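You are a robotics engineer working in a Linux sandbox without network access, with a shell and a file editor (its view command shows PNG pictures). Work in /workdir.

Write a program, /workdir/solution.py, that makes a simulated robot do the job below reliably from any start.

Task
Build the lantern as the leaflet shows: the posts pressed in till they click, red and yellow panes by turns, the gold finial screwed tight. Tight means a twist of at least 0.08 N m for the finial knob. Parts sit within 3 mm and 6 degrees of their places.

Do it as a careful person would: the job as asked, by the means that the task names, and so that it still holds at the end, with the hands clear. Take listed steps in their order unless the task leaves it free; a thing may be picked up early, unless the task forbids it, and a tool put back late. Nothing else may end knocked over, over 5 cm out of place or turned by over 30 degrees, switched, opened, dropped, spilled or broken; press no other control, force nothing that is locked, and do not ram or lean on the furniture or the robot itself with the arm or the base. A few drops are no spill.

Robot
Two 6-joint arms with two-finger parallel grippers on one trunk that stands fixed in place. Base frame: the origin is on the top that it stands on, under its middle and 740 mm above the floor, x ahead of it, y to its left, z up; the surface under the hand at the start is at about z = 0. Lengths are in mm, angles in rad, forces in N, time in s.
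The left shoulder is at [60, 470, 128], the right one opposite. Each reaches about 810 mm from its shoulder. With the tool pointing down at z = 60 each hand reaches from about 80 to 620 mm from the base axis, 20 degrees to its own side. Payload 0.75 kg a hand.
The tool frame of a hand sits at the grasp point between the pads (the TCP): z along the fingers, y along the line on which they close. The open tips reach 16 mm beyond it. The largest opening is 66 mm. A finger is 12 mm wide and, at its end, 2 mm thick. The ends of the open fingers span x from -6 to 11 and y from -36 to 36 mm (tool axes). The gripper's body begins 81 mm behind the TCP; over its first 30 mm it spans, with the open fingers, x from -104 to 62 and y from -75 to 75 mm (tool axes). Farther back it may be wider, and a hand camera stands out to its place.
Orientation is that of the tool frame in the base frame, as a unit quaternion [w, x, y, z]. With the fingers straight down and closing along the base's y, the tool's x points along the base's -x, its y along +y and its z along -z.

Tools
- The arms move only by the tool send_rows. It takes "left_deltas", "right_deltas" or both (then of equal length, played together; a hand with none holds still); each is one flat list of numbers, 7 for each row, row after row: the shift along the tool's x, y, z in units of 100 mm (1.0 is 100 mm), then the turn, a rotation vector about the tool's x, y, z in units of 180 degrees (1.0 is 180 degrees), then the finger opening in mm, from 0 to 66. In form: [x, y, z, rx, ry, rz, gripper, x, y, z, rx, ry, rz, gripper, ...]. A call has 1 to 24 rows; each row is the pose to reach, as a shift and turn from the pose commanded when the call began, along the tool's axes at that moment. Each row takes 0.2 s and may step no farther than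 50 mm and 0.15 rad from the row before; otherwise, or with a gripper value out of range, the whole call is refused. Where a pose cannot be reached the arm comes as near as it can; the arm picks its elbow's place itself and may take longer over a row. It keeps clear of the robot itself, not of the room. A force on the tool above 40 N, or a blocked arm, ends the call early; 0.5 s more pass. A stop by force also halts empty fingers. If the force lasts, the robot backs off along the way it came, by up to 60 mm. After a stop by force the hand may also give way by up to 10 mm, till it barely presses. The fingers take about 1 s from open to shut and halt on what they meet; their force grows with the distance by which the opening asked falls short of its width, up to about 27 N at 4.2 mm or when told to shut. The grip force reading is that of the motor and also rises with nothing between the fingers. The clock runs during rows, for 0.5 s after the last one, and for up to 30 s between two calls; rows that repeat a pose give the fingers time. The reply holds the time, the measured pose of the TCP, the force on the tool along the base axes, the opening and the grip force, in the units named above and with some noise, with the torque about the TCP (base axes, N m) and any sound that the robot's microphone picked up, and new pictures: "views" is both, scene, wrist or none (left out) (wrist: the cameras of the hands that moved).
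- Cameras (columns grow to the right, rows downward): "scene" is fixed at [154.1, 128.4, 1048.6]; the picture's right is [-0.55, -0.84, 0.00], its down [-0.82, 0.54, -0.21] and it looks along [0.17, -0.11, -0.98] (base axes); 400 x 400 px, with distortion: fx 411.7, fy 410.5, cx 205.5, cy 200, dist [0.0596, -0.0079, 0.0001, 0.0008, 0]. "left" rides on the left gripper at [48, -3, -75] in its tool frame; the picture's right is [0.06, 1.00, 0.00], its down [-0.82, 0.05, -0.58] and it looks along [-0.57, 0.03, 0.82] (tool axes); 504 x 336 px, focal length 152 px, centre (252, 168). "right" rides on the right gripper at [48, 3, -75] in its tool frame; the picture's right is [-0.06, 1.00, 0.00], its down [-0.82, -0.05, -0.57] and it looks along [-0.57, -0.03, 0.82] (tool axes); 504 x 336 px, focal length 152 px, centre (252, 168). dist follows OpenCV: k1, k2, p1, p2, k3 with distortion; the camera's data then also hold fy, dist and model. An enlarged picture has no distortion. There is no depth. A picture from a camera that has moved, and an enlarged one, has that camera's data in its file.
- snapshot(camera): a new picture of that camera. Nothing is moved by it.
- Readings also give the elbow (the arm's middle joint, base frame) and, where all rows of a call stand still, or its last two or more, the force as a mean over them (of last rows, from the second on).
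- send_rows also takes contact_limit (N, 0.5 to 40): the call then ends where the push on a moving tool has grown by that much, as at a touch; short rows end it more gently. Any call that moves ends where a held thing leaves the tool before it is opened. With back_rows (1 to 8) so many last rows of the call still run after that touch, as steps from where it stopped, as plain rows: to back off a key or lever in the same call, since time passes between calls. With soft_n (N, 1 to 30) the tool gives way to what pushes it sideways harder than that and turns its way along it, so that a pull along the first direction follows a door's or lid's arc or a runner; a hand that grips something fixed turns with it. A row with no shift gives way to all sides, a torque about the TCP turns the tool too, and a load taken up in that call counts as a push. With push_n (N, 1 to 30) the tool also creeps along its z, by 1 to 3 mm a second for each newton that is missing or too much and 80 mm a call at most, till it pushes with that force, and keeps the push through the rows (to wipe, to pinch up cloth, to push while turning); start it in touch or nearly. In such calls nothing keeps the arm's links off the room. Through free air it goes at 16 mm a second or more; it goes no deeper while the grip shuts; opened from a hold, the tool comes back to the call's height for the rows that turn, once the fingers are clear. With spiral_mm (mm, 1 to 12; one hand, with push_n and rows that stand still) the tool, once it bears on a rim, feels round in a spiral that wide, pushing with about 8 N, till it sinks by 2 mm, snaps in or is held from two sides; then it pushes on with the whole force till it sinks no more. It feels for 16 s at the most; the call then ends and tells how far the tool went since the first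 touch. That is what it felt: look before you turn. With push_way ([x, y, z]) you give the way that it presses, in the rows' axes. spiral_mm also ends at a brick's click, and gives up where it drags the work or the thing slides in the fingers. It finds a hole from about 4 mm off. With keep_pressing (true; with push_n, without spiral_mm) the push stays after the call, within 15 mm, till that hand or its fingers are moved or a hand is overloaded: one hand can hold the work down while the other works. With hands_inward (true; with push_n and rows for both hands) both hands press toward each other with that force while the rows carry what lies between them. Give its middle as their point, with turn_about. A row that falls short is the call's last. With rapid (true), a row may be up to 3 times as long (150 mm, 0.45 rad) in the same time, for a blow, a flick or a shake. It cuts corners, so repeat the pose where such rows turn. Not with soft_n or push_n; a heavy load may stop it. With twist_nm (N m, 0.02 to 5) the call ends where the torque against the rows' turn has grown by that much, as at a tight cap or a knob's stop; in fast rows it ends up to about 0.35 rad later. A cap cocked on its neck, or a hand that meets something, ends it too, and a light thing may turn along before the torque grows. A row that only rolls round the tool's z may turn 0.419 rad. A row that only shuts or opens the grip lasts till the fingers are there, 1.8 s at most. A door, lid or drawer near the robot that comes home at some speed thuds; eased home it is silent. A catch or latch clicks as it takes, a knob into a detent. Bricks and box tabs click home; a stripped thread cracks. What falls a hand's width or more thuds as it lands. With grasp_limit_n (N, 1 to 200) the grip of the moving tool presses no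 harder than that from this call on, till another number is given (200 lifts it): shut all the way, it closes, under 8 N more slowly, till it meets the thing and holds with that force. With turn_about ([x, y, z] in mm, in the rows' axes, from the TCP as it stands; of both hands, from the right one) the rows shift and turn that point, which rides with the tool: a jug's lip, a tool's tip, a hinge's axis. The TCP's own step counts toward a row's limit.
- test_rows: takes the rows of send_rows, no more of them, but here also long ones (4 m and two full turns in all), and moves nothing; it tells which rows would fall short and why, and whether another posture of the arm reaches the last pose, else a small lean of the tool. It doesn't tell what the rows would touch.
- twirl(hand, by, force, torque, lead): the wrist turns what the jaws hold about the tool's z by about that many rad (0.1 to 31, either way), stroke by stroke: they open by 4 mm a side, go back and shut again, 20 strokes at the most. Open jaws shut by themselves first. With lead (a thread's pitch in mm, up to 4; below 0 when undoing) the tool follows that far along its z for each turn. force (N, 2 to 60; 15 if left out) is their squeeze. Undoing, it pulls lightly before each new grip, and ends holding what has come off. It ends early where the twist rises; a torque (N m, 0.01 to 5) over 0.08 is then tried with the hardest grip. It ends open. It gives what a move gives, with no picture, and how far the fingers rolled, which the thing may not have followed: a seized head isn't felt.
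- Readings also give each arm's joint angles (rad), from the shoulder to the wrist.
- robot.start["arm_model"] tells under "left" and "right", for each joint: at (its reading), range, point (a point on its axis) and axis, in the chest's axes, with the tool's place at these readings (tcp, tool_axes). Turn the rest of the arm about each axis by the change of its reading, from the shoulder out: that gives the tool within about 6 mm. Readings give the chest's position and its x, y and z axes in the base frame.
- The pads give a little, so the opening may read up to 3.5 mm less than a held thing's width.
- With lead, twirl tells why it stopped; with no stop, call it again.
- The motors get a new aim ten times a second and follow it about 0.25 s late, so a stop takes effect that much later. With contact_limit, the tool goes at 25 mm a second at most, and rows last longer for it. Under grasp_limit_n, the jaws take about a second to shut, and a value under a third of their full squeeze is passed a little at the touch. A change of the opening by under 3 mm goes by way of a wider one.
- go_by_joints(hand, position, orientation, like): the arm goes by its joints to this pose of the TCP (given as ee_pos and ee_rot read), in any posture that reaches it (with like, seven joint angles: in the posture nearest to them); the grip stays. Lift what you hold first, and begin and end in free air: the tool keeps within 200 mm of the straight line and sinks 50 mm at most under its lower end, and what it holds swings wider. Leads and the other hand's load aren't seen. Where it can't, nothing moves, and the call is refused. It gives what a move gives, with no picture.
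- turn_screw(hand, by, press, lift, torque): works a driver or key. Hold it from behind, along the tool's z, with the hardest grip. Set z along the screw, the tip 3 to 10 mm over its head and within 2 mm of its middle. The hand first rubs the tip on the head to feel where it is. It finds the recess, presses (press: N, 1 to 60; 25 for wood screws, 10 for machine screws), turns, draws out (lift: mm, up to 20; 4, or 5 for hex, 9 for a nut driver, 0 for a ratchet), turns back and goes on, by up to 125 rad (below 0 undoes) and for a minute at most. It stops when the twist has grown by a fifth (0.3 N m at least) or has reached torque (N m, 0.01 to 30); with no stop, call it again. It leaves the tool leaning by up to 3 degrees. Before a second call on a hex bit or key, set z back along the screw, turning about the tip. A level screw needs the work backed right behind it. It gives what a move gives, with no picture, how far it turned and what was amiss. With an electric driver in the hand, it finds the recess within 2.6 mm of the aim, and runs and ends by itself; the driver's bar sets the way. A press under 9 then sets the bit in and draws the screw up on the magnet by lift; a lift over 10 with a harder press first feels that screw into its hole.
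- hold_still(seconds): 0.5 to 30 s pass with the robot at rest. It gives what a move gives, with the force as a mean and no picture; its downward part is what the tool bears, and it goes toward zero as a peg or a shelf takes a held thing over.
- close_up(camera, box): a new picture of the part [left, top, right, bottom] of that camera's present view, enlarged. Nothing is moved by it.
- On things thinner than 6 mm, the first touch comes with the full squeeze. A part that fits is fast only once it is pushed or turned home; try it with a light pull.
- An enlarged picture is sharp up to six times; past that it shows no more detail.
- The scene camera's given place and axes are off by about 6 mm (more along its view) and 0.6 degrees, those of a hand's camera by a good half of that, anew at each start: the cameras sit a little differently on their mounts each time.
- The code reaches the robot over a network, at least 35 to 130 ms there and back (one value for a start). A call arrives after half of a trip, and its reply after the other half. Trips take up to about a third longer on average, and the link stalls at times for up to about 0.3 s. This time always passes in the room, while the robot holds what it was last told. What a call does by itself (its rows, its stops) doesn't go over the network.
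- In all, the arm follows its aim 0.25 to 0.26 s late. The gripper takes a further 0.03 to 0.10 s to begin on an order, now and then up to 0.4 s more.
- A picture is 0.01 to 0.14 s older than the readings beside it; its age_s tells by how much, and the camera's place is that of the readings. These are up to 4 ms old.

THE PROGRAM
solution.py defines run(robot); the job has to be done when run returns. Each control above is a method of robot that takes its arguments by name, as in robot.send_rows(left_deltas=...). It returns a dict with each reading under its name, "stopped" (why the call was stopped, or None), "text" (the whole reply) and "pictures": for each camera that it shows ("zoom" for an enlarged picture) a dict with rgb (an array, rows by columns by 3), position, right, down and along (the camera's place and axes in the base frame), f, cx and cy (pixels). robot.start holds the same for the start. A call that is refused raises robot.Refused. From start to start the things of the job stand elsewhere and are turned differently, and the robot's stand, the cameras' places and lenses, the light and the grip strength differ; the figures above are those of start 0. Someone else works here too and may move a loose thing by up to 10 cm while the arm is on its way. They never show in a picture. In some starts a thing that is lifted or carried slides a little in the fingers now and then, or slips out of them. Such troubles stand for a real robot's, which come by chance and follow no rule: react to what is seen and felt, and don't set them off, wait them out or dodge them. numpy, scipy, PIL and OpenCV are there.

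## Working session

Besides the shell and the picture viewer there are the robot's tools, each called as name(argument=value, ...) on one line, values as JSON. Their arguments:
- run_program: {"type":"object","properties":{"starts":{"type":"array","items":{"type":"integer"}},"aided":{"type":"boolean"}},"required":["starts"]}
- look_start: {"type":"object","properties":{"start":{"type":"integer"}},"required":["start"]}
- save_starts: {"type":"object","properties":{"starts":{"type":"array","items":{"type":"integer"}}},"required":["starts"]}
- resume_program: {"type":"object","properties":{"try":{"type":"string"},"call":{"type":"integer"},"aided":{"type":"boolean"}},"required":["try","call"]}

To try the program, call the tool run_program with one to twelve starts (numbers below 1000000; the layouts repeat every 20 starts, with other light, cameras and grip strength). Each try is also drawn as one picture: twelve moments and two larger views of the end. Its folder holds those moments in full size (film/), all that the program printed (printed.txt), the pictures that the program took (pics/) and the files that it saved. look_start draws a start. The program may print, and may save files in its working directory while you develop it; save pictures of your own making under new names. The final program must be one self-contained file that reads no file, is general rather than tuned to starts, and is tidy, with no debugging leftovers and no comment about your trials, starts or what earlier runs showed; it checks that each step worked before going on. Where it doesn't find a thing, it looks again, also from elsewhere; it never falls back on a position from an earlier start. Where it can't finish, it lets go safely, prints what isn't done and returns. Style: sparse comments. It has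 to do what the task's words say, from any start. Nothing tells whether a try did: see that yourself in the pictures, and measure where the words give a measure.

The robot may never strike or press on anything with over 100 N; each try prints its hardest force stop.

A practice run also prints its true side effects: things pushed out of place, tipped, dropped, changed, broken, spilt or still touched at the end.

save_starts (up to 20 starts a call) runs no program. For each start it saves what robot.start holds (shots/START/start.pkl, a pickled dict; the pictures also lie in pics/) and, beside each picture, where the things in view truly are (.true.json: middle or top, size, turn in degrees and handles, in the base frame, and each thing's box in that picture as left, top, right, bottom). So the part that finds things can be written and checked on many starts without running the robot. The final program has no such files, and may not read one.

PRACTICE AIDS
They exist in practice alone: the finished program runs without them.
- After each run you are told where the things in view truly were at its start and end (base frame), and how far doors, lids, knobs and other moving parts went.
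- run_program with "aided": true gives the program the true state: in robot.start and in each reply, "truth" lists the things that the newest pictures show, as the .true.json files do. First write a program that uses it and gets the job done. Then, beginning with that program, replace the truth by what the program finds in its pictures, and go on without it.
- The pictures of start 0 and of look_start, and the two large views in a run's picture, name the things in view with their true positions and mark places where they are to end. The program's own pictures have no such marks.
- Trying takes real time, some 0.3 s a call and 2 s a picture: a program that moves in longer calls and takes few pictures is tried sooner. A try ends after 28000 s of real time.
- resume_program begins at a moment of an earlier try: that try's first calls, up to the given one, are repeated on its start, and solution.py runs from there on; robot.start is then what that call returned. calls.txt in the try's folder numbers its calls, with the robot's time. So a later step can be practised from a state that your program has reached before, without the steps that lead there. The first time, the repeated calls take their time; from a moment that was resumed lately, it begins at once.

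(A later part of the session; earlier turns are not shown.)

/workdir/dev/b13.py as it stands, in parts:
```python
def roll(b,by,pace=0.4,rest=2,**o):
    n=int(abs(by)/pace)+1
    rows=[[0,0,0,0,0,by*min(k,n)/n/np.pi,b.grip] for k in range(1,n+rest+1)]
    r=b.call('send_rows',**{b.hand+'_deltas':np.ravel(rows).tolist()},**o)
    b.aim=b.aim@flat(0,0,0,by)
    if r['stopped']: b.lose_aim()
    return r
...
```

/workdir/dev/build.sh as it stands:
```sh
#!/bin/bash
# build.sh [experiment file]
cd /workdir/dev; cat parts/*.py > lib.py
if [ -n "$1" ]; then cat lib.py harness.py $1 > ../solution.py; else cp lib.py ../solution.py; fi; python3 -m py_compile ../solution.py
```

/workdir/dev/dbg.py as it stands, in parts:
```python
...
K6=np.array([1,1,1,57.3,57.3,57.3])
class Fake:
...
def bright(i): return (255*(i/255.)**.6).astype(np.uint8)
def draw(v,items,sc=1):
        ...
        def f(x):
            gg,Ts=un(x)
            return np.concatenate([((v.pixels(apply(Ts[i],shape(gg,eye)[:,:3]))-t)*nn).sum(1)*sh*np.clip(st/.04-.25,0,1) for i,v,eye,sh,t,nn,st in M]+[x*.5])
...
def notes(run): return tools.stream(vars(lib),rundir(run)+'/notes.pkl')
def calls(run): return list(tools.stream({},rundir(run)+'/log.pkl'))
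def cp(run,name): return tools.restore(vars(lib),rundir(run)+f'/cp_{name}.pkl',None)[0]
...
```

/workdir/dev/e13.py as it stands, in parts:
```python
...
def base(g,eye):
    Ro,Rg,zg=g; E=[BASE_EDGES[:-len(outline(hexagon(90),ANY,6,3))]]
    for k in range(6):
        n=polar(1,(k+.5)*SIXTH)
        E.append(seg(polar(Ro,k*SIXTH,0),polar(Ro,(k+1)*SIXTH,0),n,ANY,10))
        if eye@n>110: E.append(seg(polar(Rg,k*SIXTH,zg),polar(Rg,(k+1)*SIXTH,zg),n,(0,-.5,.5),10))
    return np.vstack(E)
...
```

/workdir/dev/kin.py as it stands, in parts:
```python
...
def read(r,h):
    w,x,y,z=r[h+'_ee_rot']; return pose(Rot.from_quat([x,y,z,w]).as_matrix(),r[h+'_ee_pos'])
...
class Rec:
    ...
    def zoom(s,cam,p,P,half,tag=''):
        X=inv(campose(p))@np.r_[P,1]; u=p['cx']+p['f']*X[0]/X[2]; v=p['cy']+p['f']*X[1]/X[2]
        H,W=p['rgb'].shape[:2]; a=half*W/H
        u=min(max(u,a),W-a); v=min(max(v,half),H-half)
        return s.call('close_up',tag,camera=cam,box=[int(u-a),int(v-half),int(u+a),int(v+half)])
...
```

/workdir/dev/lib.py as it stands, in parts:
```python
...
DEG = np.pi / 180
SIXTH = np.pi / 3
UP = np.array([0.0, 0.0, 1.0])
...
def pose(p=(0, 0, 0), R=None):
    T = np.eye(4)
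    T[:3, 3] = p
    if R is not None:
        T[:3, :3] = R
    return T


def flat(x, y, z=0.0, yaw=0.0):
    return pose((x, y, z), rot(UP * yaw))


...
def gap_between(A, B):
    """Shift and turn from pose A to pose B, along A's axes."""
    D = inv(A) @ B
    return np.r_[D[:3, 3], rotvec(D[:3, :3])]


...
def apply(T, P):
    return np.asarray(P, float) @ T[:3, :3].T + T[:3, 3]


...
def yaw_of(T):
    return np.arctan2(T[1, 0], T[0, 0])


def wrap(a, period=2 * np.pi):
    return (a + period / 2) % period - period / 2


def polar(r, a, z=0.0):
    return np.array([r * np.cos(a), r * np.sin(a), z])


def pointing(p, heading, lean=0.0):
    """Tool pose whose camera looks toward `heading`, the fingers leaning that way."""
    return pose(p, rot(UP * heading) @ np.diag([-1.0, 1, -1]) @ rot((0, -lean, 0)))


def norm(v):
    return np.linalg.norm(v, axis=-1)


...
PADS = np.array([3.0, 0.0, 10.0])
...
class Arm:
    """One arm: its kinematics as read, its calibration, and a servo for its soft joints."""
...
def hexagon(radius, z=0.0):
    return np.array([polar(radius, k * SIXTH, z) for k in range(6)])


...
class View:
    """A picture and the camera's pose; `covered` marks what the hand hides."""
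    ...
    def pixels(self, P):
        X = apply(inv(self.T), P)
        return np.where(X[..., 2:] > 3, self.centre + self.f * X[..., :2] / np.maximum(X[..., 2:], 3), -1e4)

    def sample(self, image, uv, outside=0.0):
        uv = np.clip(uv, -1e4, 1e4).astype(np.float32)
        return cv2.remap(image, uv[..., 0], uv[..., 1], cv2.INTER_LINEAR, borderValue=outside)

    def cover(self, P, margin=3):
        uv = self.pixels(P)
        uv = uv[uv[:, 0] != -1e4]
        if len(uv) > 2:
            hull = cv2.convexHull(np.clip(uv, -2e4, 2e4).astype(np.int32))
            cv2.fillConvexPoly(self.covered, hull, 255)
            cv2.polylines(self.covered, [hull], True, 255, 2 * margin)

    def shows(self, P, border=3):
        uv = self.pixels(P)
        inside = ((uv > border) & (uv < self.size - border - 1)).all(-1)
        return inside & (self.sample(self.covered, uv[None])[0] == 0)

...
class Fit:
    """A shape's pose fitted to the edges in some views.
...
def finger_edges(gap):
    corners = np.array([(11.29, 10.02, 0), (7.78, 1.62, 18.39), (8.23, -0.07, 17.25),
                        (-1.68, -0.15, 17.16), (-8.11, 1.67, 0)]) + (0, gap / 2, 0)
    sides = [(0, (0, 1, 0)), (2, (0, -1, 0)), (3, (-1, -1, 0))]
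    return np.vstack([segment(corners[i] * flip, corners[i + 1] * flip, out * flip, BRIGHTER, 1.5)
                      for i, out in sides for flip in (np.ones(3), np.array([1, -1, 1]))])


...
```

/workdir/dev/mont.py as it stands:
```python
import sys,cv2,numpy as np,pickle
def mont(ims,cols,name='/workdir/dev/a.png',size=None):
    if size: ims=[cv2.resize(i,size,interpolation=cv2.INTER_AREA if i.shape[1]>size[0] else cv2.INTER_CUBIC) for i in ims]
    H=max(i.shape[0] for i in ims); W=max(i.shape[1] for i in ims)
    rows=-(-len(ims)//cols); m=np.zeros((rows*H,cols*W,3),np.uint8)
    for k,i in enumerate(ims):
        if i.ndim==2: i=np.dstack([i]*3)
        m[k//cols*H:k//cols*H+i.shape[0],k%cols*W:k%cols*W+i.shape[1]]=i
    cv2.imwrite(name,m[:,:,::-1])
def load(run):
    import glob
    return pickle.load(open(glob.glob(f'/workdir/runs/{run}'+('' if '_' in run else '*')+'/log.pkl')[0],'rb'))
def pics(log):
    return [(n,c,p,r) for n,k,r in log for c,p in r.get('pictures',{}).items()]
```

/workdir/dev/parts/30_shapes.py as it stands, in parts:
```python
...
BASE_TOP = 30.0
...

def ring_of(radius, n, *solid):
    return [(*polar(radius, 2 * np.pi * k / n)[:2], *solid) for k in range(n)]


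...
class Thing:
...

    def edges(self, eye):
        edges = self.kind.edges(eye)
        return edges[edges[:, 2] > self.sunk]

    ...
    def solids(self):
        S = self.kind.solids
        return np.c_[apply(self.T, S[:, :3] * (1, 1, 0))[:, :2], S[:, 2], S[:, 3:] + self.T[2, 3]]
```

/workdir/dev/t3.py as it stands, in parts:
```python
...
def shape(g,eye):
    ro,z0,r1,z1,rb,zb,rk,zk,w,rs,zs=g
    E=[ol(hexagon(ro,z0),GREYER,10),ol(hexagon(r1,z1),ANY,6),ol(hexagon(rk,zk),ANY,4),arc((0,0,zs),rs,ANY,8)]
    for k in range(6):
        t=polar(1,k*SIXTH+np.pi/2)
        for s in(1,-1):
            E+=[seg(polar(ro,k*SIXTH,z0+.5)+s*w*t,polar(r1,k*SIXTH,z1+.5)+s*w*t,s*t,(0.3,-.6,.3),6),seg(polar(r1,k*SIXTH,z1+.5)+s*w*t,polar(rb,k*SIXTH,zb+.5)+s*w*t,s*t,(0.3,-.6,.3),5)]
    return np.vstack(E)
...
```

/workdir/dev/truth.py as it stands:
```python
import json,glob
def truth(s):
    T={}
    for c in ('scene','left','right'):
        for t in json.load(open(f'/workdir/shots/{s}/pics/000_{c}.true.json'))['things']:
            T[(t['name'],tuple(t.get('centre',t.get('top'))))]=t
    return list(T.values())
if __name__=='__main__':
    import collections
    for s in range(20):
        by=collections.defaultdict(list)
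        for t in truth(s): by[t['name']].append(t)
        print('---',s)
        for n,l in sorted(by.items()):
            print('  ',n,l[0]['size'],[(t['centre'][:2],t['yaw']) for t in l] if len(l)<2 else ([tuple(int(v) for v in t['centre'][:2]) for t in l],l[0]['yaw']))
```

View /workdir/dev/a.png

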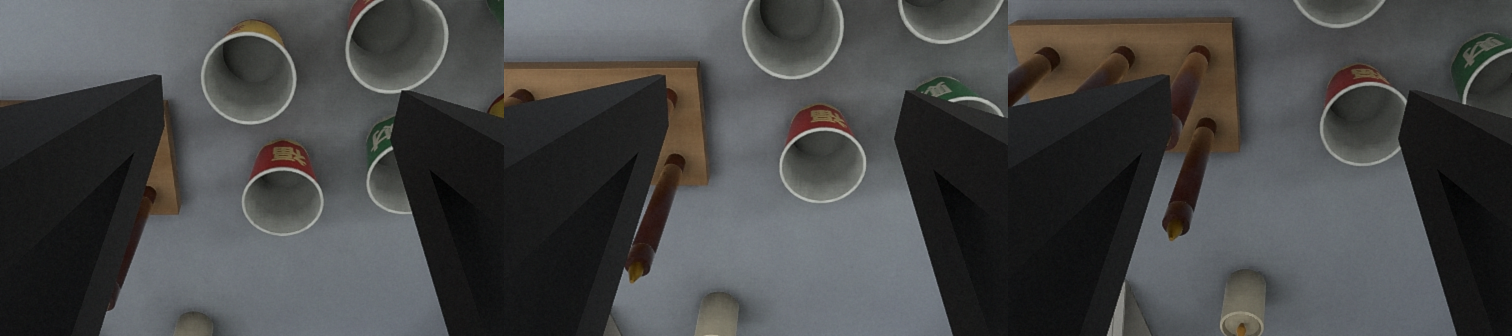

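```bash
cd /workdir/dev; cat > t5.py <<'E'
from dbg import *
import json
ims=[]
for s in (4,0,1,2,3,5,6,7,8,9):
    d=f'/workdir/runs/024_start{s}'; L=calls(f'024_start{s}'); Z=sorted(glob.glob(d+'/pics/*zoom.png'))
    st=dict(L[0][2]); st['pictures']={h:dict(json.load(open(f'{d}/pics/000_{h}.json')),rgb=np.zeros((336,504,3))) for h in('left','right')}
    for i,(n,k,r) in enumerate(L[:10]):
        if n=='close_up':
            z=Z.pop(0); h=k['camera']; a=Arm(Fake(st),h); p=dict(json.load(open(z[:-3]+'json')),rgb=cv2.imread(z)[:,:,::-1])
            gap=[x[2][h+'_finger_gap'] for x in L[:i] if h+'_finger_gap' in x[2]][-1]
            v=View(p,a.mount); E=finger_edges(gap); f=Fit([v],lambda e:E,np.eye(4),(6,6,8,1e-4,1e-4,1e-4),7)
            g=Fit([v],lambda e:E,np.eye(4),(6,6,8,.01,.01,.01),7)
            print(s,h,gap,f.T[:3,3],round(f.share,2),f.seen,gap_between(np.eye(4),g.T)*K6,round(g.share,2))
            if s==4: ims.append(draw(v,[(lambda e:E,f.T)]))
mont(ims,3)
E
python3 t5.py
```

```text
4 left 44.1 [0.53 1.59 4.27] 0.31 62 [ 0.41  1.62  3.41 -0.13 -0.05  0.41] 0.26
4 left 44.1 [-0.85  1.05 10.94] 0.31 62 [-0.63  1.12 12.74 -0.11  0.03  0.17] 0.39
4 left 44.1 [ 6.6   3.76 -7.49] 0.44 61 [ 6.55  3.69 -7.7  -0.1   0.06 -0.22] 0.46
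0 left 43.9 [ 1.93  2.9  -9.69] 0.97 62 [ 1.96  2.94 -9.71  0.3  -0.1  -0.04] 0.98
0 right 43.9 [4.63 0.7  2.5 ] 1.0 62 [ 4.64  0.59  2.52 -0.24  0.12 -0.34] 1.0
1 left 44.0 [-2.59  0.05  1.32] 0.98 62 [-2.54  0.12  1.21 -0.02 -0.12  0.4 ] 0.98
1 right 44.0 [-0.16  0.54 -0.07] 0.81 62 [-0.15  0.45 -0.04  0.05  0.22 -0.54] 1.0
2 left 44.1 [ 1.98  1.97 -4.33] 0.98 62 [ 2.    2.01 -4.41  0.3   0.05 -0.03] 0.98
2 right 44.1 [-3.83  0.15  3.21] 1.0 62 [-3.81  0.11  3.18 -0.21 -0.15 -0.02] 1.0
3 left 44.0 [-2.54  3.97  7.75] 0.98 62 [-2.48  3.98  7.72 -0.08 -0.4   0.16] 0.98
3 right 44.0 [ 0.91 -0.49  0.46] 1.0 62 [ 0.91 -0.56  0.48 -0.15  0.12 -0.23] 1.0
5 left 43.9 [-3.44 -2.77  3.77] 0.92 62 [-3.43 -2.72  3.61 -0.01 -0.2   0.27] 0.94
5 right 43.9 [ 0.35 -3.58 -3.5 ] 0.98 62 [ 0.62 -3.89 -2.14  0.21 -0.54 -1.52] 0.71
6 left 43.9 [-1.15  2.07 -2.7 ] 1.0 62 [-1.14  2.15 -2.73  0.33  0.06  0.11] 1.0
6 right 43.9 [-0.8   1.12 -0.41] 1.0 62 [-0.77  1.05 -0.43 -0.18 -0.17 -0.18] 1.0
7 left 43.9 [-1.73  2.14  2.48] 0.97 62 [-1.71  2.21  2.44  0.17 -0.11  0.19] 0.97
7 right 43.9 [-2.84 -2.86 -3.75] 1.0 62 [-2.8  -2.88 -3.79 -0.02 -0.34 -0.04] 1.0
8 left 44.0 [-1.79 -0.04  1.81] 0.98 62 [-1.8   0.02  1.8   0.08  0.07  0.21] 0.97
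8 right 44.0 [ 1.62  0.99 -1.77] 1.0 62 [ 1.63  0.83 -1.79 -0.38 -0.15 -0.41] 0.97
9 left 43.9 [-1.33  1.52 -1.15] 0.98 62 [-1.32  1.52 -1.14  0.31  0.   -0.17] 0.98
9 right 43.9 [ 0.39 -2.16  4.11] 0.94 62 [ 0.42 -2.21  4.01 -0.31 -0.07  0.  ] 0.94
```

View /workdir/dev/a.png

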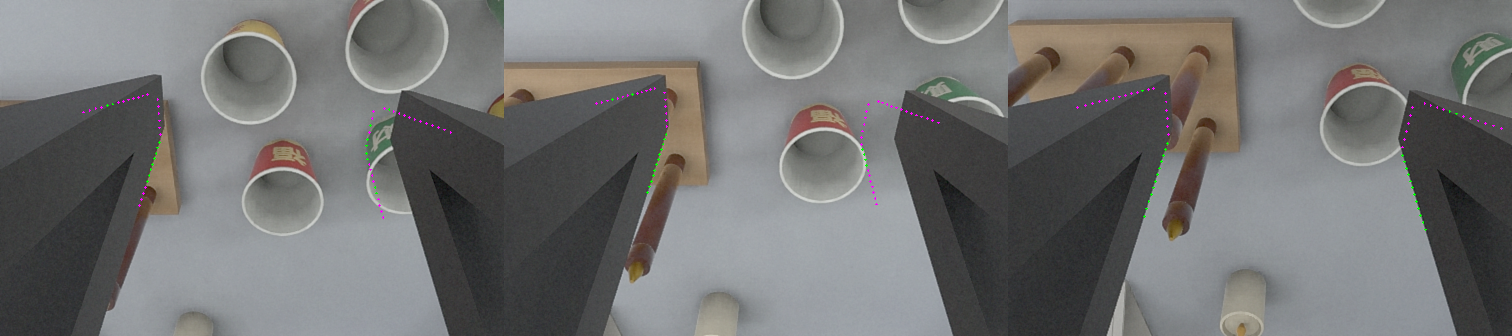

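```bash
cd /workdir/dev; cat > t6.py <<'E'
from dbg import *
import sys
N=[n for n in notes(sys.argv[1]) if n[1]=='survey' and n[4][1]==0]
mont([draw(n[5],[]) for n in N],4,size=(450,300))
E
python3 t6.py 024_start9
```

```text
(no output)
```

View /workdir/dev/a.png

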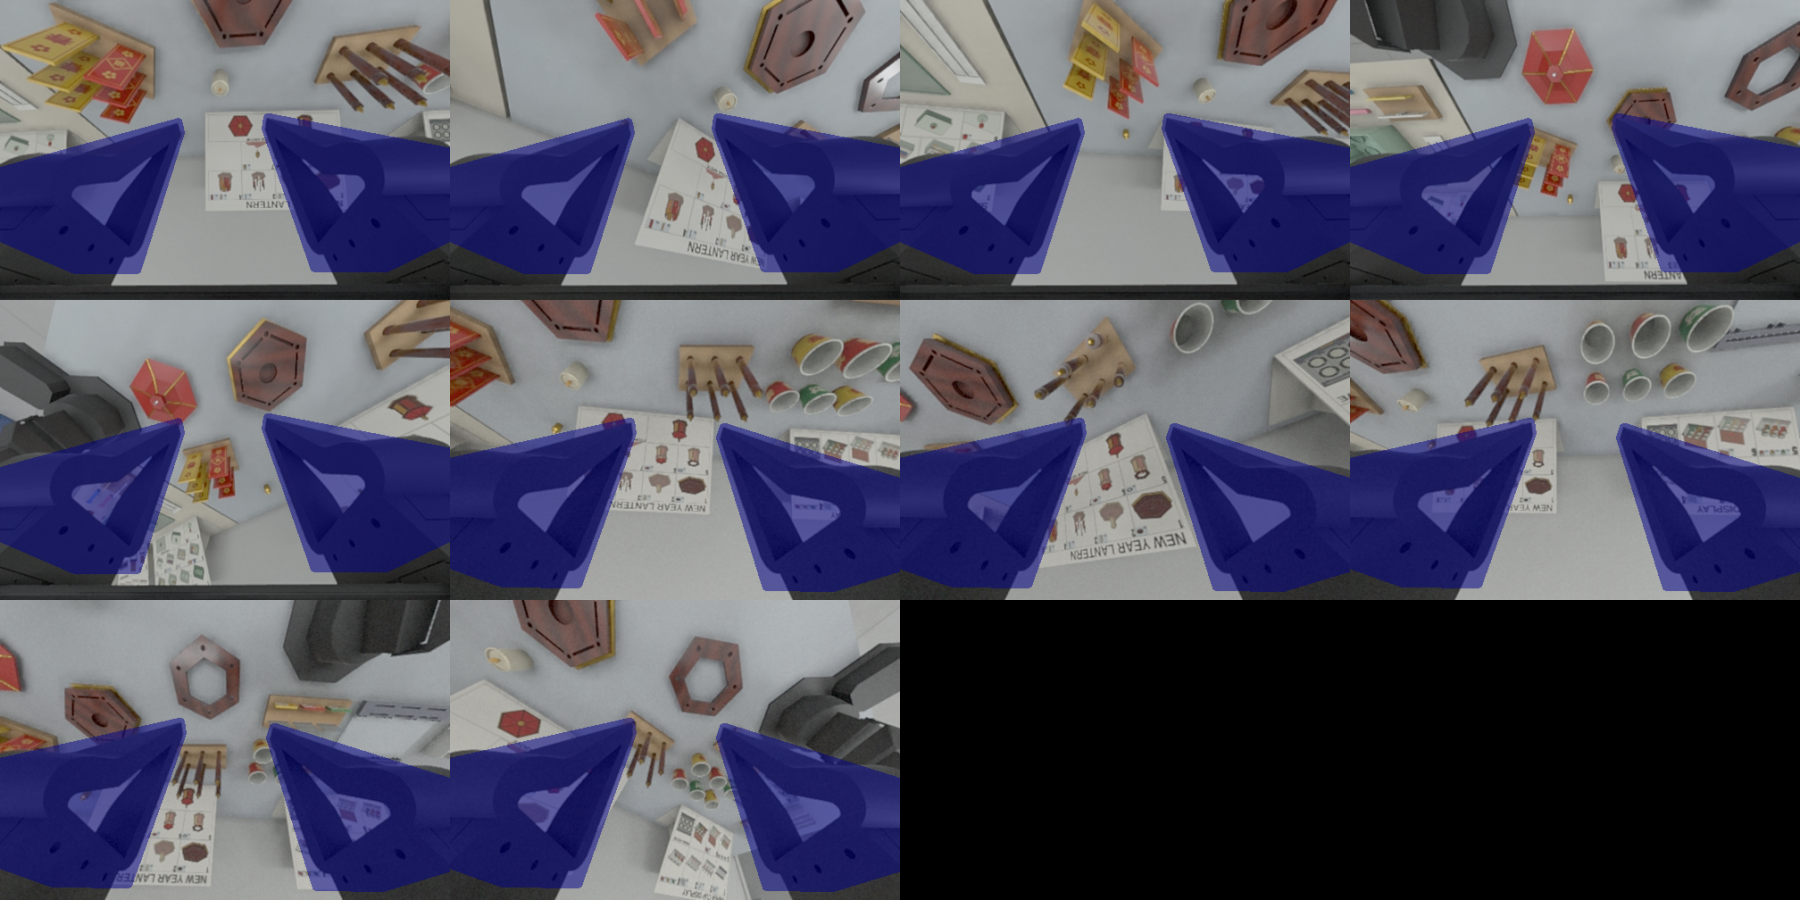

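```bash
cd /workdir/dev; cat > t7.py <<'E'
from dbg import *
from truth import truth
import collections
S=collections.defaultdict(list)
for s in (0,1,2,3,5,6,7,8,9):
    V=[n[5] for n in notes(f'024_start{s}') if n[1]=='survey' and n[4][1]==0]
    T=truth(s)
    for v in V:
        L=np.log(v.rgb.astype(np.float32)+12)
        top=L[:130].reshape(-1,3); c=top-top[:,1:2]; grey=(abs(c).max(1)<.2)&(top[:,1]>np.log(50))
        w=np.median(top[grey],0)
        if v is V[0] or v is V[5]: print(s,v.arm,np.exp(w).round()-12,end=' ')
        L=L-w
        def add(n,P):
            P=np.array(P,float)+(-4.5,-2,0); ok=v.shows(P)&(norm(P-v.T[:3,3])<480)
            if ok.any(): S[n].append(v.sample(L,v.pixels(P[ok])[None])[0])
        for t in T:
            x,y=t['centre'][:2]; n=t['name']; F=flat(x,y,0,t['yaw']*DEG)
            if 'post' in n and 'hold' not in n: add('post',[(x,y,z) for z in range(40,130,10)])
            if 'pane' in n: add(n,apply(F,[(a,0,z) for a in(-15,0,15) for z in range(90,130,10)]))
            if 'candle' in n: add('candle',[(x+a,y+b,z) for a in(-6,6) for b in(-6,6) for z in range(10,50,10)])
            if 'finial' in n: add('finial',[(x+a,y+b,z) for a in(-3,3) for b in(-3,3) for z in range(8,30,6)])
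            if 'frame' in n: add('frame',apply(F,[polar(62,a,14) for a in np.arange(24)*.26]))
            if 'roof' in n: add('roof',apply(F,[polar(r,a,22) for a in np.arange(24)*.26 for r in(30,55)]))
            if 'roof' in n: add('table',apply(F,[polar(105,a,0) for a in np.arange(24)*.26]))
    print()
im=np.zeros((500,1500,3),np.uint8)
cols={'post':(160,80,200),'red pane':(255,0,0),'yellow pane':(255,255,0),'candle':(255,255,255),'finial':(0,255,0),'frame':(0,160,255),'roof':(255,140,140),'table':(120,120,120)}
for n,l in S.items():
    X=np.vstack(l); F=np.c_[X[:,0]-X[:,1],X[:,1]-X[:,2],X[:,1]]
    print(n,len(X),*[np.percentile(F[:,i],[5,25,50,75,95]) for i in range(3)])
    for f in F[np.random.permutation(len(F))[:700]]:
        cv2.circle(im,(int(60+f[0]*400),int(440-f[1]*350)),1,cols[n],-1); cv2.circle(im,(int(760+(f[0]+f[1])*450),int(150-f[2]*220)),1,cols[n],-1)
mont([im],1)
E
python3 t7.py
```

```text
0 right [ 96. 108. 115.] 0 left [ 97. 100. 102.] 
1 right [ 97. 104. 105.] 1 left [102. 102. 102.] 
2 right [96. 97. 97.] 2 left [ 93.  99. 101.] 
3 right [ 96. 101. 104.] 3 left [107. 113. 115.] 
5 right [108. 113. 114.] 5 left [103. 108. 113.] 
6 right [108. 112. 113.] 6 left [ 95.  99. 101.] 
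7 right [112. 120. 123.] 7 left [99. 99. 97.] 
8 right [ 98. 107. 111.] 8 left [110. 114. 116.] 
9 right [103. 109. 111.] 9 left [ 99. 102. 103.] 
candle 615 [0.02 0.06 0.07 0.08 0.16] [0.03 0.13 0.14 0.16 0.19] [-0.59 -0.25 -0.11  0.02  0.21]
red pane 1689 [0.27 0.58 0.82 1.04 1.52] [0.02 0.14 0.3  0.46 0.73] [-1.88 -1.24 -0.98 -0.7  -0.38]
yellow pane 1403 [0.13 0.23 0.27 0.31 0.58] [0.14 0.45 0.7  0.98 1.29] [-0.92 -0.54 -0.41 -0.23 -0.01]
post 2668 [0.   0.23 0.29 0.38 0.49] [-0.01  0.05  0.13  0.3   0.4 ] [-1.47 -1.23 -0.98 -0.47 -0.05]
finial 441 [-0.01  0.16  0.24  0.27  0.5 ] [-0.01  0.17  0.71  0.9   1.08] [-1.32 -0.62 -0.38 -0.09  0.3 ]
roof 765 [0.51 0.81 1.01 1.12 1.26] [0.03 0.06 0.1  0.2  0.53] [-1.39 -1.19 -1.05 -0.83 -0.44]
table 367 [-0.01 -0.01  0.    0.01  0.02] [-0.02 -0.01 -0.01 -0.    0.01] [-0.23 -0.06 -0.02  0.01  0.08]
frame 432 [0.09 0.19 0.28 0.38 0.5 ] [0.01 0.04 0.06 0.09 0.13] [-1.29 -1.08 -0.88 -0.68 -0.17]
```

View /workdir/dev/a.png

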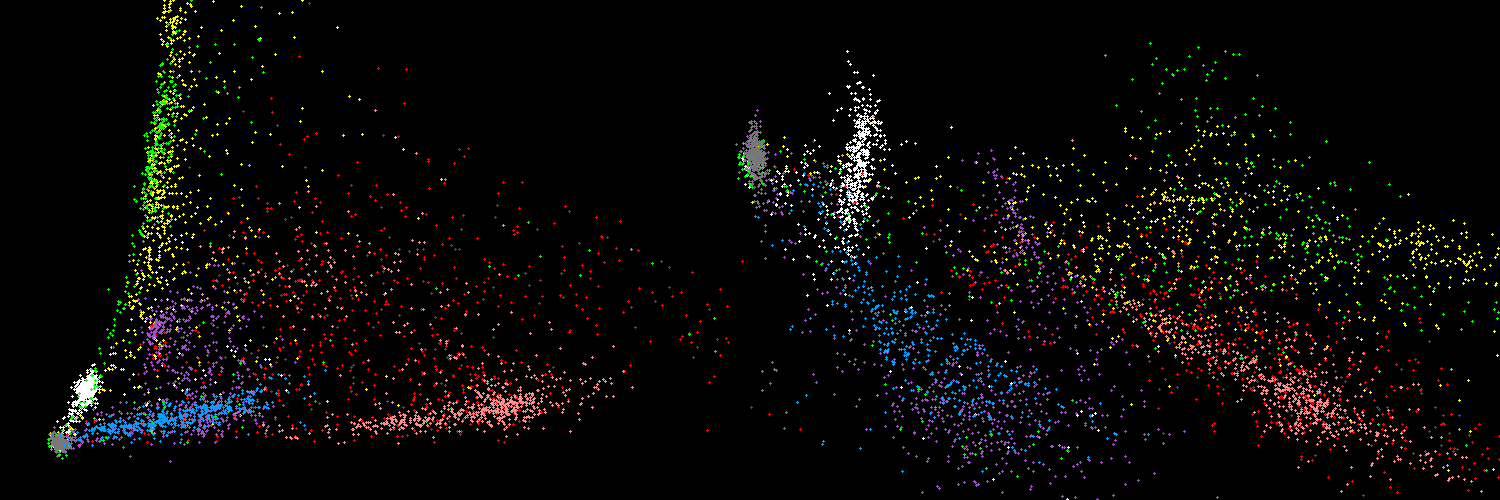

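```bash
cd /workdir/dev; cat > t8.py <<'E'
from dbg import *
ims=[]
for s in (7,9,3):
    V=[n[5] for n in notes(f'024_start{s}') if n[1]=='survey' and n[4][1]==0]
    X,Y=np.meshgrid(np.arange(800,0,-2.),np.arange(550,-600,-2.),indexing='ij')
    for z in (0,120):
        G=np.stack([X,Y,X*0+z],-1); st=[]
        for v in V:
            uv=v.pixels(G); ok=(v.sample(255-v.covered,uv)>250)&(uv[...,1]<290)
            st.append(np.where(ok[...,None],v.sample(v.rgb,uv),np.nan))
        m=np.nan_to_num(np.nanmedian(np.array(st),0)); g=m.mean(2,keepdims=True); im=bright(np.clip(g+(m-g)*2.5,0,255))
        for x in range(0,800,100): im[(800-x)//2-1,::4]=(0,255,0)
        for y in range(-500,550,100): im[::4,(550-y)//2]=(0,255,0) if y else (255,255,0)
        ims.append(im)
mont([ims[i] for i in(0,2,4,1,3,5)],3)
E
python3 t8.py 2>/dev/null
```

```text
(no output)
```

View /workdir/dev/a.png

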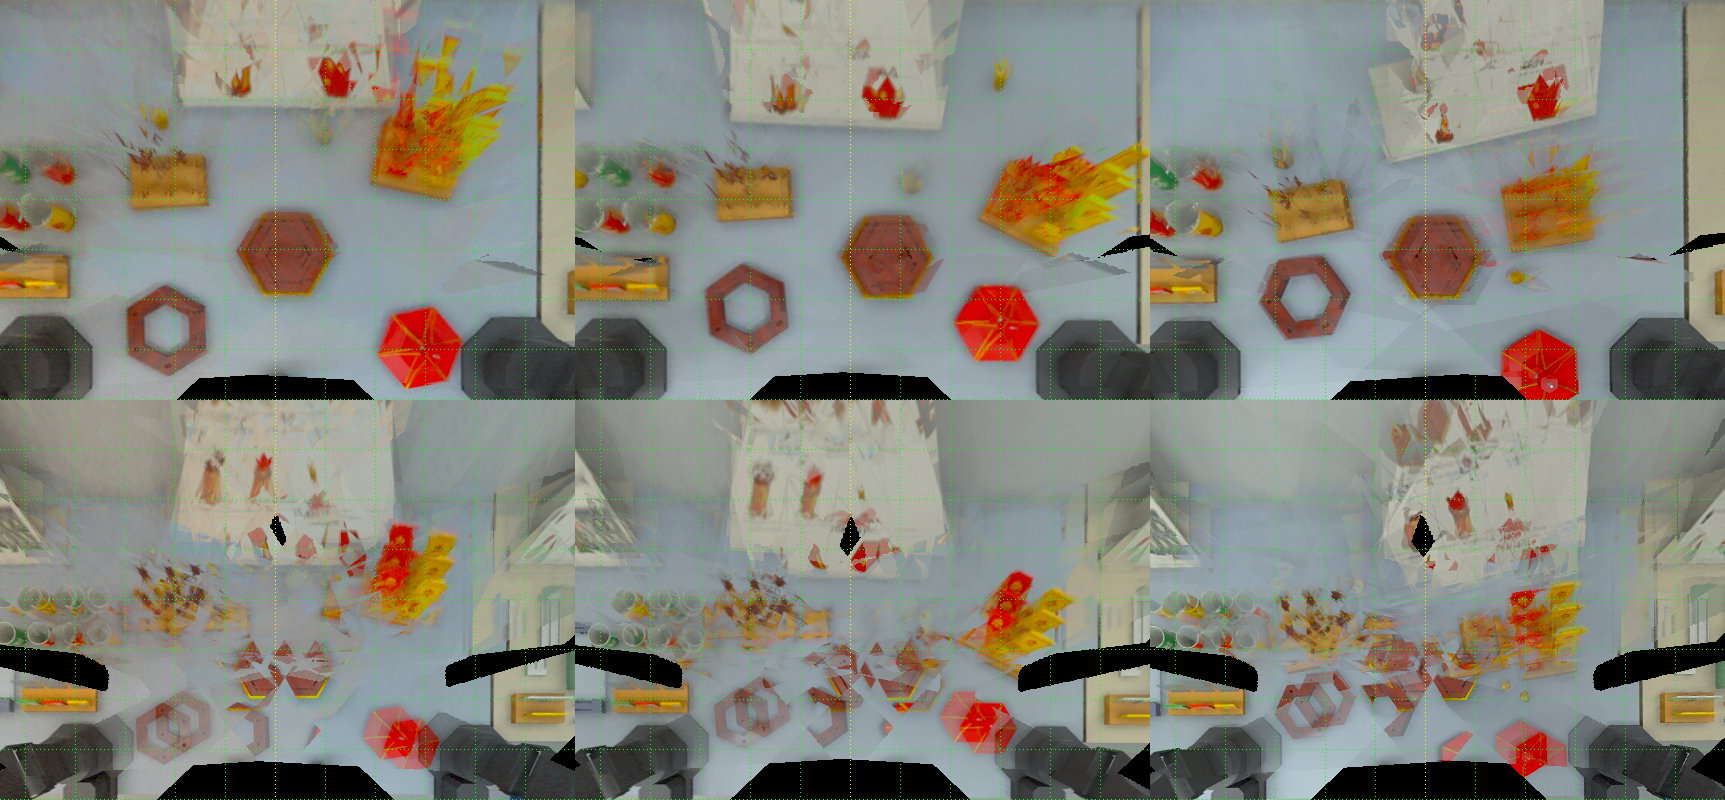

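```bash
cd /workdir/dev; python3 - <<'E'
p='parts/50_spot.py'; s=open(p).read()
s+='''

def ramp(x, zero, one):
    return np.clip((x - zero) / (one - zero), 0, 1)


def log_colours(view):
    return np.log(cv2.GaussianBlur(view.rgb.astype(np.float32), (0, 0), 0.8) + 12)


def tints(view):
    """How much each pixel looks like each material, judged against the table's colour."""
    colours = log_colours(view) - view.table
    light = colours[..., 1]
    red, yellow = colours[..., 0] - light, light - colours[..., 2]
    return {"brown": ramp(red, 0.05, 0.15) * ramp(red, 0.75, 0.55) * ramp(light, -0.3, -0.7) * ramp(yellow, 0.45, 0.3),
            "red": ramp(red, 0.4, 0.65),
            "yellow": ramp(yellow, 0.36, 0.55) * ramp(red, 0.6, 0.4),
            "cream": ramp(np.hypot(red - 0.07, yellow - 0.145), 0.065, 0.035) * ramp(light, -0.9, -0.6),
            "table": ramp(np.hypot(red, yellow), 0.05, 0.025) * ramp(light, -1.3, -0.9)}


class Survey:
    """Several views of a stretch of the table, in which parts are found by colour and shape."""

    def __init__(self, views, low, high, known):
        self.views, self.low, self.high = views, np.array(low, float), np.array(high, float)
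        self.tints = [tints(view) for view in views]
        for thing in known:
            self.discount(thing)

    def discount(self, thing):
        for view in self.views:
            for hull in thing.kind.hulls:
                view.cover(apply(thing.T, hull), 2)

    def grid(self, pitch):
        x, y = np.meshgrid(*(np.arange(a, b, pitch) for a, b in zip(self.low, self.high)))
        return np.stack([x, y, 0 * x], -1)

    def seen(self, P, tint):
        """For each view: whether it shows these points, and how much they have the tint."""
        uvs = [view.pixels(P) for view in self.views]
        return (np.array([view.sample(255 - view.covered, uv) == 255 for view, uv in zip(self.views, uvs)]),
                np.array([view.sample(maps[tint], uv) for view, maps, uv in zip(self.views, self.tints, uvs)]))

    def layer(self, P, tint):
        shown, values = self.seen(P, tint)
        weights = shown / (1 + (norm(P - [[[view.T[:3, 3]]] for view in self.views]) / 400) ** 4)
        return ((weights * values).sum(0) / (weights.sum(0) + 0.15)).astype(np.float32)

    def find(self, things, yaws, pitch=3.0):
        """The score and the pose on the table at which this group of things, laid out about the origin, shows best."""
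        grid, marks = self.grid(pitch), {}
        for thing in things:
            for points, weight in zip(thing.kind.marks, (1, -1)):
                for point in apply(thing.T, points):
                    marks.setdefault((thing.tint, 5 * round(point[2] / 5)), []).append(
                        (*point[:2], weight / len(points) / len(things)))
        layers = {key: self.layer(grid + UP * key[1], key[0]) for key in marks}
        half = int(max(norm(np.array(mark)[:, :2]).max() for mark in marks.values()) / pitch) + 1
        best = (-1, None)
        for yaw in yaws:
            score = 0
            for key, mark in marks.items():
                cells = (apply(flat(0, 0, 0, yaw), mark)[:, :2] / pitch).round().astype(int) + half
                kernel = np.zeros((2 * half + 1,) * 2, np.float32)
                np.add.at(kernel, (cells[:, 1], cells[:, 0]), np.array(mark)[:, 2])
                score = score + cv2.filter2D(layers[key], -1, kernel, borderType=cv2.BORDER_CONSTANT)
            _, top, _, (i, j) = cv2.minMaxLoc(cv2.GaussianBlur(score, (0, 0), 0.8))
            if top > best[0]:
                best = top, flat(*grid[j, i], yaw)
        return best

    def clutter(self, known, pitch=16.0):
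        """Upright cylinders over all that is neither bare table nor a known thing."""
        grid = self.grid(pitch)
        heights, solid = np.zeros(grid.shape[:2]), np.ones(grid.shape[:2], bool)
        for thing in known:
            for x, y, r, _, _ in thing.solids():
                solid &= norm(grid[..., :2] - (x, y)) > r + 30
        for z in range(0, 240, 20):
            shown, table = self.seen(grid + UP * z, "table")
            solid &= shown.any(0) & ((shown * table).max(0) < 0.7)
            solid = cv2.morphologyEx(solid.astype(np.uint8), cv2.MORPH_OPEN, np.ones((2, 2))) > 0 if z == 0 else solid
            heights[solid] = z + 25
        return np.array([(x, y, 0.8 * pitch, 0, top) for (x, y, _), top in zip(grid[heights > 0], heights[heights > 0])]).reshape(-1, 5)
'''
open(p,'w').write(s)

p='parts/30_shapes.py'; s=open(p).read()
i=s.index('def ring_of')
s=s[:i]+'''def ring_of(radius, n, *rest):
    return [(*polar(radius, 2 * np.pi * k / n)[:2], *rest) for k in range(n)]


def rings(radius, n, *heights):
    return [point for z in heights for point in ring_of(radius, n, z)]


def hex_rings(*sizes):
    """Points along hexagons given as (radius, z)."""
    return [a + (b - a) * s for size in sizes for s in (0, 0.25, 0.5, 0.75)
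            for a, b in zip(hexagon(*size), np.roll(hexagon(*size), 1, 0))]


def grasps(point, heading, leans, pads=PADS):
    """Tool poses in a part's frame, the pads on `point`, each with what speaks against it."""
    return [(pointing(point, heading, lean * DEG) @ pose(-pads), ((lean - 5) / 22) ** 2) for lean in leans]


class Kind:
    """What is known of a sort of part.

    solids: upright cylinders (x, y, radius, bottom, top) that fill it
    folds: the number of turns about its axis that leave it the same
    marks: points that have its tint, and points around it that have not
    rest: its height as laid out; width: its width between the pads
    opening, hover: the fingers' gap and the height from which they go down to it
    """

    def __init__(self, name, edges, solids, folds, tint=None, marks=(), rest=0.0, grips=(), width=0, opening=0, hover=0):
        self.name, self.edges, self.folds, self.rest = name, edges, folds, rest
        self.tint, self.marks = tint, marks
        self.grips, self.width, self.opening, self.hover = grips, width, opening, hover
        self.solids = np.array(solids, float)
        self.height = self.solids[:, 4].max()
        self.turns = np.array([flat(0, 0, 0, 2 * np.pi * k / folds) for k in range(folds)])
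        balls = []
        for x, y, r, low, high in solids:
            inset = min(r, (high - low) / 2)
            n = 1 + int(np.ceil((high - low - 2 * inset) / max(r, 12)))
            balls += [(x, y, z, r) for z in np.linspace(low + inset, high - inset, n)]
        self.balls = np.array(balls)
        self.hulls = [np.array([polar(r * 1.04, a, z) + (x, y, 0) for z in (low, high)
                                for a in np.arange(12) * np.pi / 6]) for x, y, r, low, high in solids]


def board(name, half_x, half_y):
    return Kind(name, None, [(x, y, 24, 0, 17) for x in np.linspace(17 - half_x, half_x - 17, 5)
                             for y in np.linspace(17 - half_y, half_y - 17, 5)], 2)


BASE = Kind("base", base_edges, [(0, 0, 90, -BASE_TOP, 0)], 6, rest=BASE_TOP)
HOLDER = board("post holder", 48, 75)
RACK = board("pane rack", 70, 82)
CANDLE = Kind("candle", candle_edges, [(0, 0, 19, 0, 56), (0, 0, 4.5, 56, 72)], 24,
              "cream", (rings(12, 8, 10, 30, 50), rings(32, 12, 10, 50)),
              grips=grasps((0, 0, 42), 0, range(0, 50, 7)), width=38, opening=58, hover=55)
POST = Kind("post", post_edges, [(0, 0, 4, 0, 10), (0, 0, 7.5, 10, 134), (0, 0, 4, 134, 146)], 24,
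            "brown", (rings(0, 1, 39, 69, 99, 124), rings(18, 8, 69, 124)), rest=6,
            grips=grasps((0, 0, 108), 0, range(12, 45, 6)), width=15, opening=30, hover=55)
PANE = Kind("pane", pane_edges, [(0, y, 3.2, 0, 132) for y in np.linspace(-22, 22, 7)], 2,
            None, ([(0, y, z) for y in (-20, 0, 20) for z in (25, 75, 125)],
                   [(0, y, z) for y in (-31, 31) for z in (25, 75, 125)]
                   + [(x, y, z) for y in (-15, 15) for x, z in ((-12, 125), (0, 145), (12, 125))]), rest=5,
            grips=grasps((0, 0, 112), np.pi / 2, range(-14, 40, 7)), width=5, opening=20, hover=45)
FRAME = Kind("frame", frame_edges, ring_of(69, 18, 18, 0, 14), 6,
             "brown", (hex_rings((58, 15), (84, 15)), hex_rings((36, 5), (102, 5))),
             grips=[grip for turn in (-1, 1) for grip in
                    grasps(polar(61.5, SIXTH / 2, 10.5), (0.5 + 1.5 * turn) * SIXTH, range(0, 30, 7))],
             width=33, opening=52, hover=60)
ROOF = Kind("roof", roof_edges, ring_of(66, 18, 16, 0, 18) + [(0, 0, 50, 0, 26), (0, 0, 30, 20, 38),
                                                              (0, 0, 16, 35, 60), (0, 0, 3, 60, 70)], 6,
            "red", (hex_rings((40, 25), (78, 10)), hex_rings((96, 10))),
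            grips=grasps((0, 0, 52), 0, range(0, 36, 7)), width=28, opening=48, hover=70)
FINIAL = Kind("finial", finial_edges, [(0, 0, 13.5, 0, 43)], 24,
              "yellow", (rings(7, 6, 5, 15, 25), rings(26, 12, 5, 25)),
              grips=grasps((0, 0, 21), 0, range(0, 50, 7)), width=27, opening=48, hover=50)


class Thing:
    def __init__(self, kind, T=None, tint=None):
        self.kind, self.tint = kind, tint or kind.tint
        self.T = pose(UP * kind.rest) if T is None else T
        self.placed = False
        self.sunk = 12.0 if kind is PANE else -np.inf

'''+s[s.index('    def edges(self, eye):'):]
open(p,'w').write(s)
E
./build.sh; cat > t9.py <<'E'
from dbg import *
from truth import truth
import time,sys
sel=[int(c) for c in sys.argv[1]]
ims=[]
def groups():
    return [([Thing(PANE,flat(x,y,5),t) for x in(-44,0,44) for y,t in((40,'red'),(-40,'yellow'))],np.arange(-180,180,4)*DEG,RACK),
     ([Thing(POST,flat(x,y,6)) for x in(-26,26) for y in(-52,0,52)],np.arange(-90,90,4)*DEG,HOLDER),
     ([Thing(ROOF)],np.arange(0,60,4)*DEG,None),([Thing(FRAME)],np.arange(0,60,4)*DEG,None),([Thing(CANDLE)],[0],None),([Thing(FINIAL)],[0],None)]
for s in (0,1,2,3,5,6,7,8,9):
    V=[n[5] for n in notes(f'024_start{s}') if n[1]=='survey' and n[4][1]==0 and n[3] in sel]
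    job=cp(f'024_start{s}','cal'); W={}
    for h in('left','right'):
        P=apply(job.base.T,rings(115,40,-30))
        W[h]=np.median(np.vstack([n[2].sample(log_colours(n[2]),n[2].pixels(P)[None])[0][n[2].shows(P)] for n in notes(f'024_start{s}') if n[1]=='sight' and n[2].arm==h]),0)
    for v in V: v.table=W[v.arm]; v.covered[285:]=255
    t0=time.time(); known=[job.base]; S=Survey(V,(-50,-560),(760,520),known); T=truth(s)+([dict(name='candle',centre=[503,333],yaw=0)] if s==8 else [])+([dict(name='yellow pane',centre=[399,-345],yaw=-86)] if s==0 else []); out=[]
    for g,yaws,b in groups():
        sc,P=S.find(g,yaws); e=[]
        for t in g:
            t.T=P@t.T; S.discount(t); known.append(t)
            c=min([x for x in T if t.kind.name in x['name'] and 'holder' not in x['name'] and (t.kind is not PANE or t.tint in x['name'])],key=lambda c:norm(t.T[:2,3]-c['centre'][:2]))
            e.append(t.T[:2,3]-c['centre'][:2])
        if b: known.append(Thing(b,P)); S.discount(known[-1])
        e=np.array(e); out.append('%s %.2f (%.0f %.0f)'%(t.kind.name,sc,*e.mean(0))+(' %.0f'%norm(e-e.mean(0)).max() if b else '')+(' y%.0f'%(wrap(yaw_of(t.T)-c['yaw']*DEG+(np.pi/2 if b else 0),2*np.pi/t.kind.folds)/DEG) if t.kind.folds<9 else ''))
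    C=S.clutter(known); print(s,' | '.join(out),len(C),'%.1fs'%(time.time()-t0))
    im=np.zeros((410,540,3),np.uint8); px=lambda x,y:(int((520-y)/2),int((760-x)/2))
    for x,y,r,lo,hi in C: cv2.circle(im,px(x,y),4,(int(hi),int(hi),60),-1)
    for t in known:
        for x,y,r,lo,hi in t.solids(): cv2.circle(im,px(x,y),int(r/2),(0,255,120),1)
    cv2.putText(im,str(s),(5,400),0,.7,(255,0,0),2); ims.append(im)
mont(ims,3)
E
python3 t9.py 01234
```

```text
0 pane 0.42 (-5 -3) 2 y0 | post 0.54 (-4 -0) 3 | roof 0.80 (-6 0) y-5 | frame 0.66 (-4 -4) y-1 | candle 0.64 (-6 -2) | finial 0.85 (-7 -1) 730 8.9s
1 pane 0.42 (-7 -3) 2 y-1 | post 0.51 (-3 -4) 1 | roof 0.82 (-4 -3) y6 | frame 0.65 (-3 -4) y1 | candle 0.63 (-5 -6) | finial 0.84 (-2 -3) 685 9.2s
2 pane 0.40 (9 -3) 3 y-2 | post 0.52 (13 -3) 1 | roof 0.83 (11 -3) y-3 | frame 0.73 (14 -3) y-1 | candle 0.65 (10 -5) | finial 0.85 (14 -3) 752 9.9s
3 pane 0.43 (0 3) 2 y-1 | post 0.49 (-3 1) 4 | roof 0.72 (1 0) y7 | frame 0.78 (-2 1) y0 | candle 0.58 (-5 2) | finial 0.83 (1 3) 881 10.9s
5 pane 0.43 (9 -7) 3 y1 | post 0.57 (13 -4) 3 | roof 0.82 (8 -2) y-2 | frame 0.61 (13 -3) y1 | candle 0.65 (10 -6) | finial 0.80 (9 -7) 659 10.7s
6 pane 0.43 (7 -6) 3 y-2 | post 0.55 (11 -4) 1 | roof 0.72 (9 -3) y-1 | frame 0.62 (9 -3) y1 | candle 0.63 (5 -1) | finial 0.77 (12 -6) 747 10.6s
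7 pane 0.40 (4 -5) 2 y0 | post 0.52 (6 -2) 2 | roof 0.81 (7 -5) y-4 | frame 0.68 (7 -5) y-2 | candle 0.62 (5 -4) | finial 0.77 (7 -4) 765 10.3s
8 pane 0.39 (-2 -6) 2 y-2 | post 0.53 (2 -5) 1 | roof 0.70 (-2 -2) y-3 | frame 0.80 (0 -5) y0 | candle 0.63 (-1 -8) | finial 0.78 (0 -6) 790 10.5s
9 pane 0.41 (-2 -3) 1 y-1 | post 0.50 (0 -1) 2 | roof 0.80 (-2 -3) y2 | frame 0.71 (1 -2) y-2 | candle 0.64 (-3 -3) | finial 0.62 (-408 716) 722 9.8s
```

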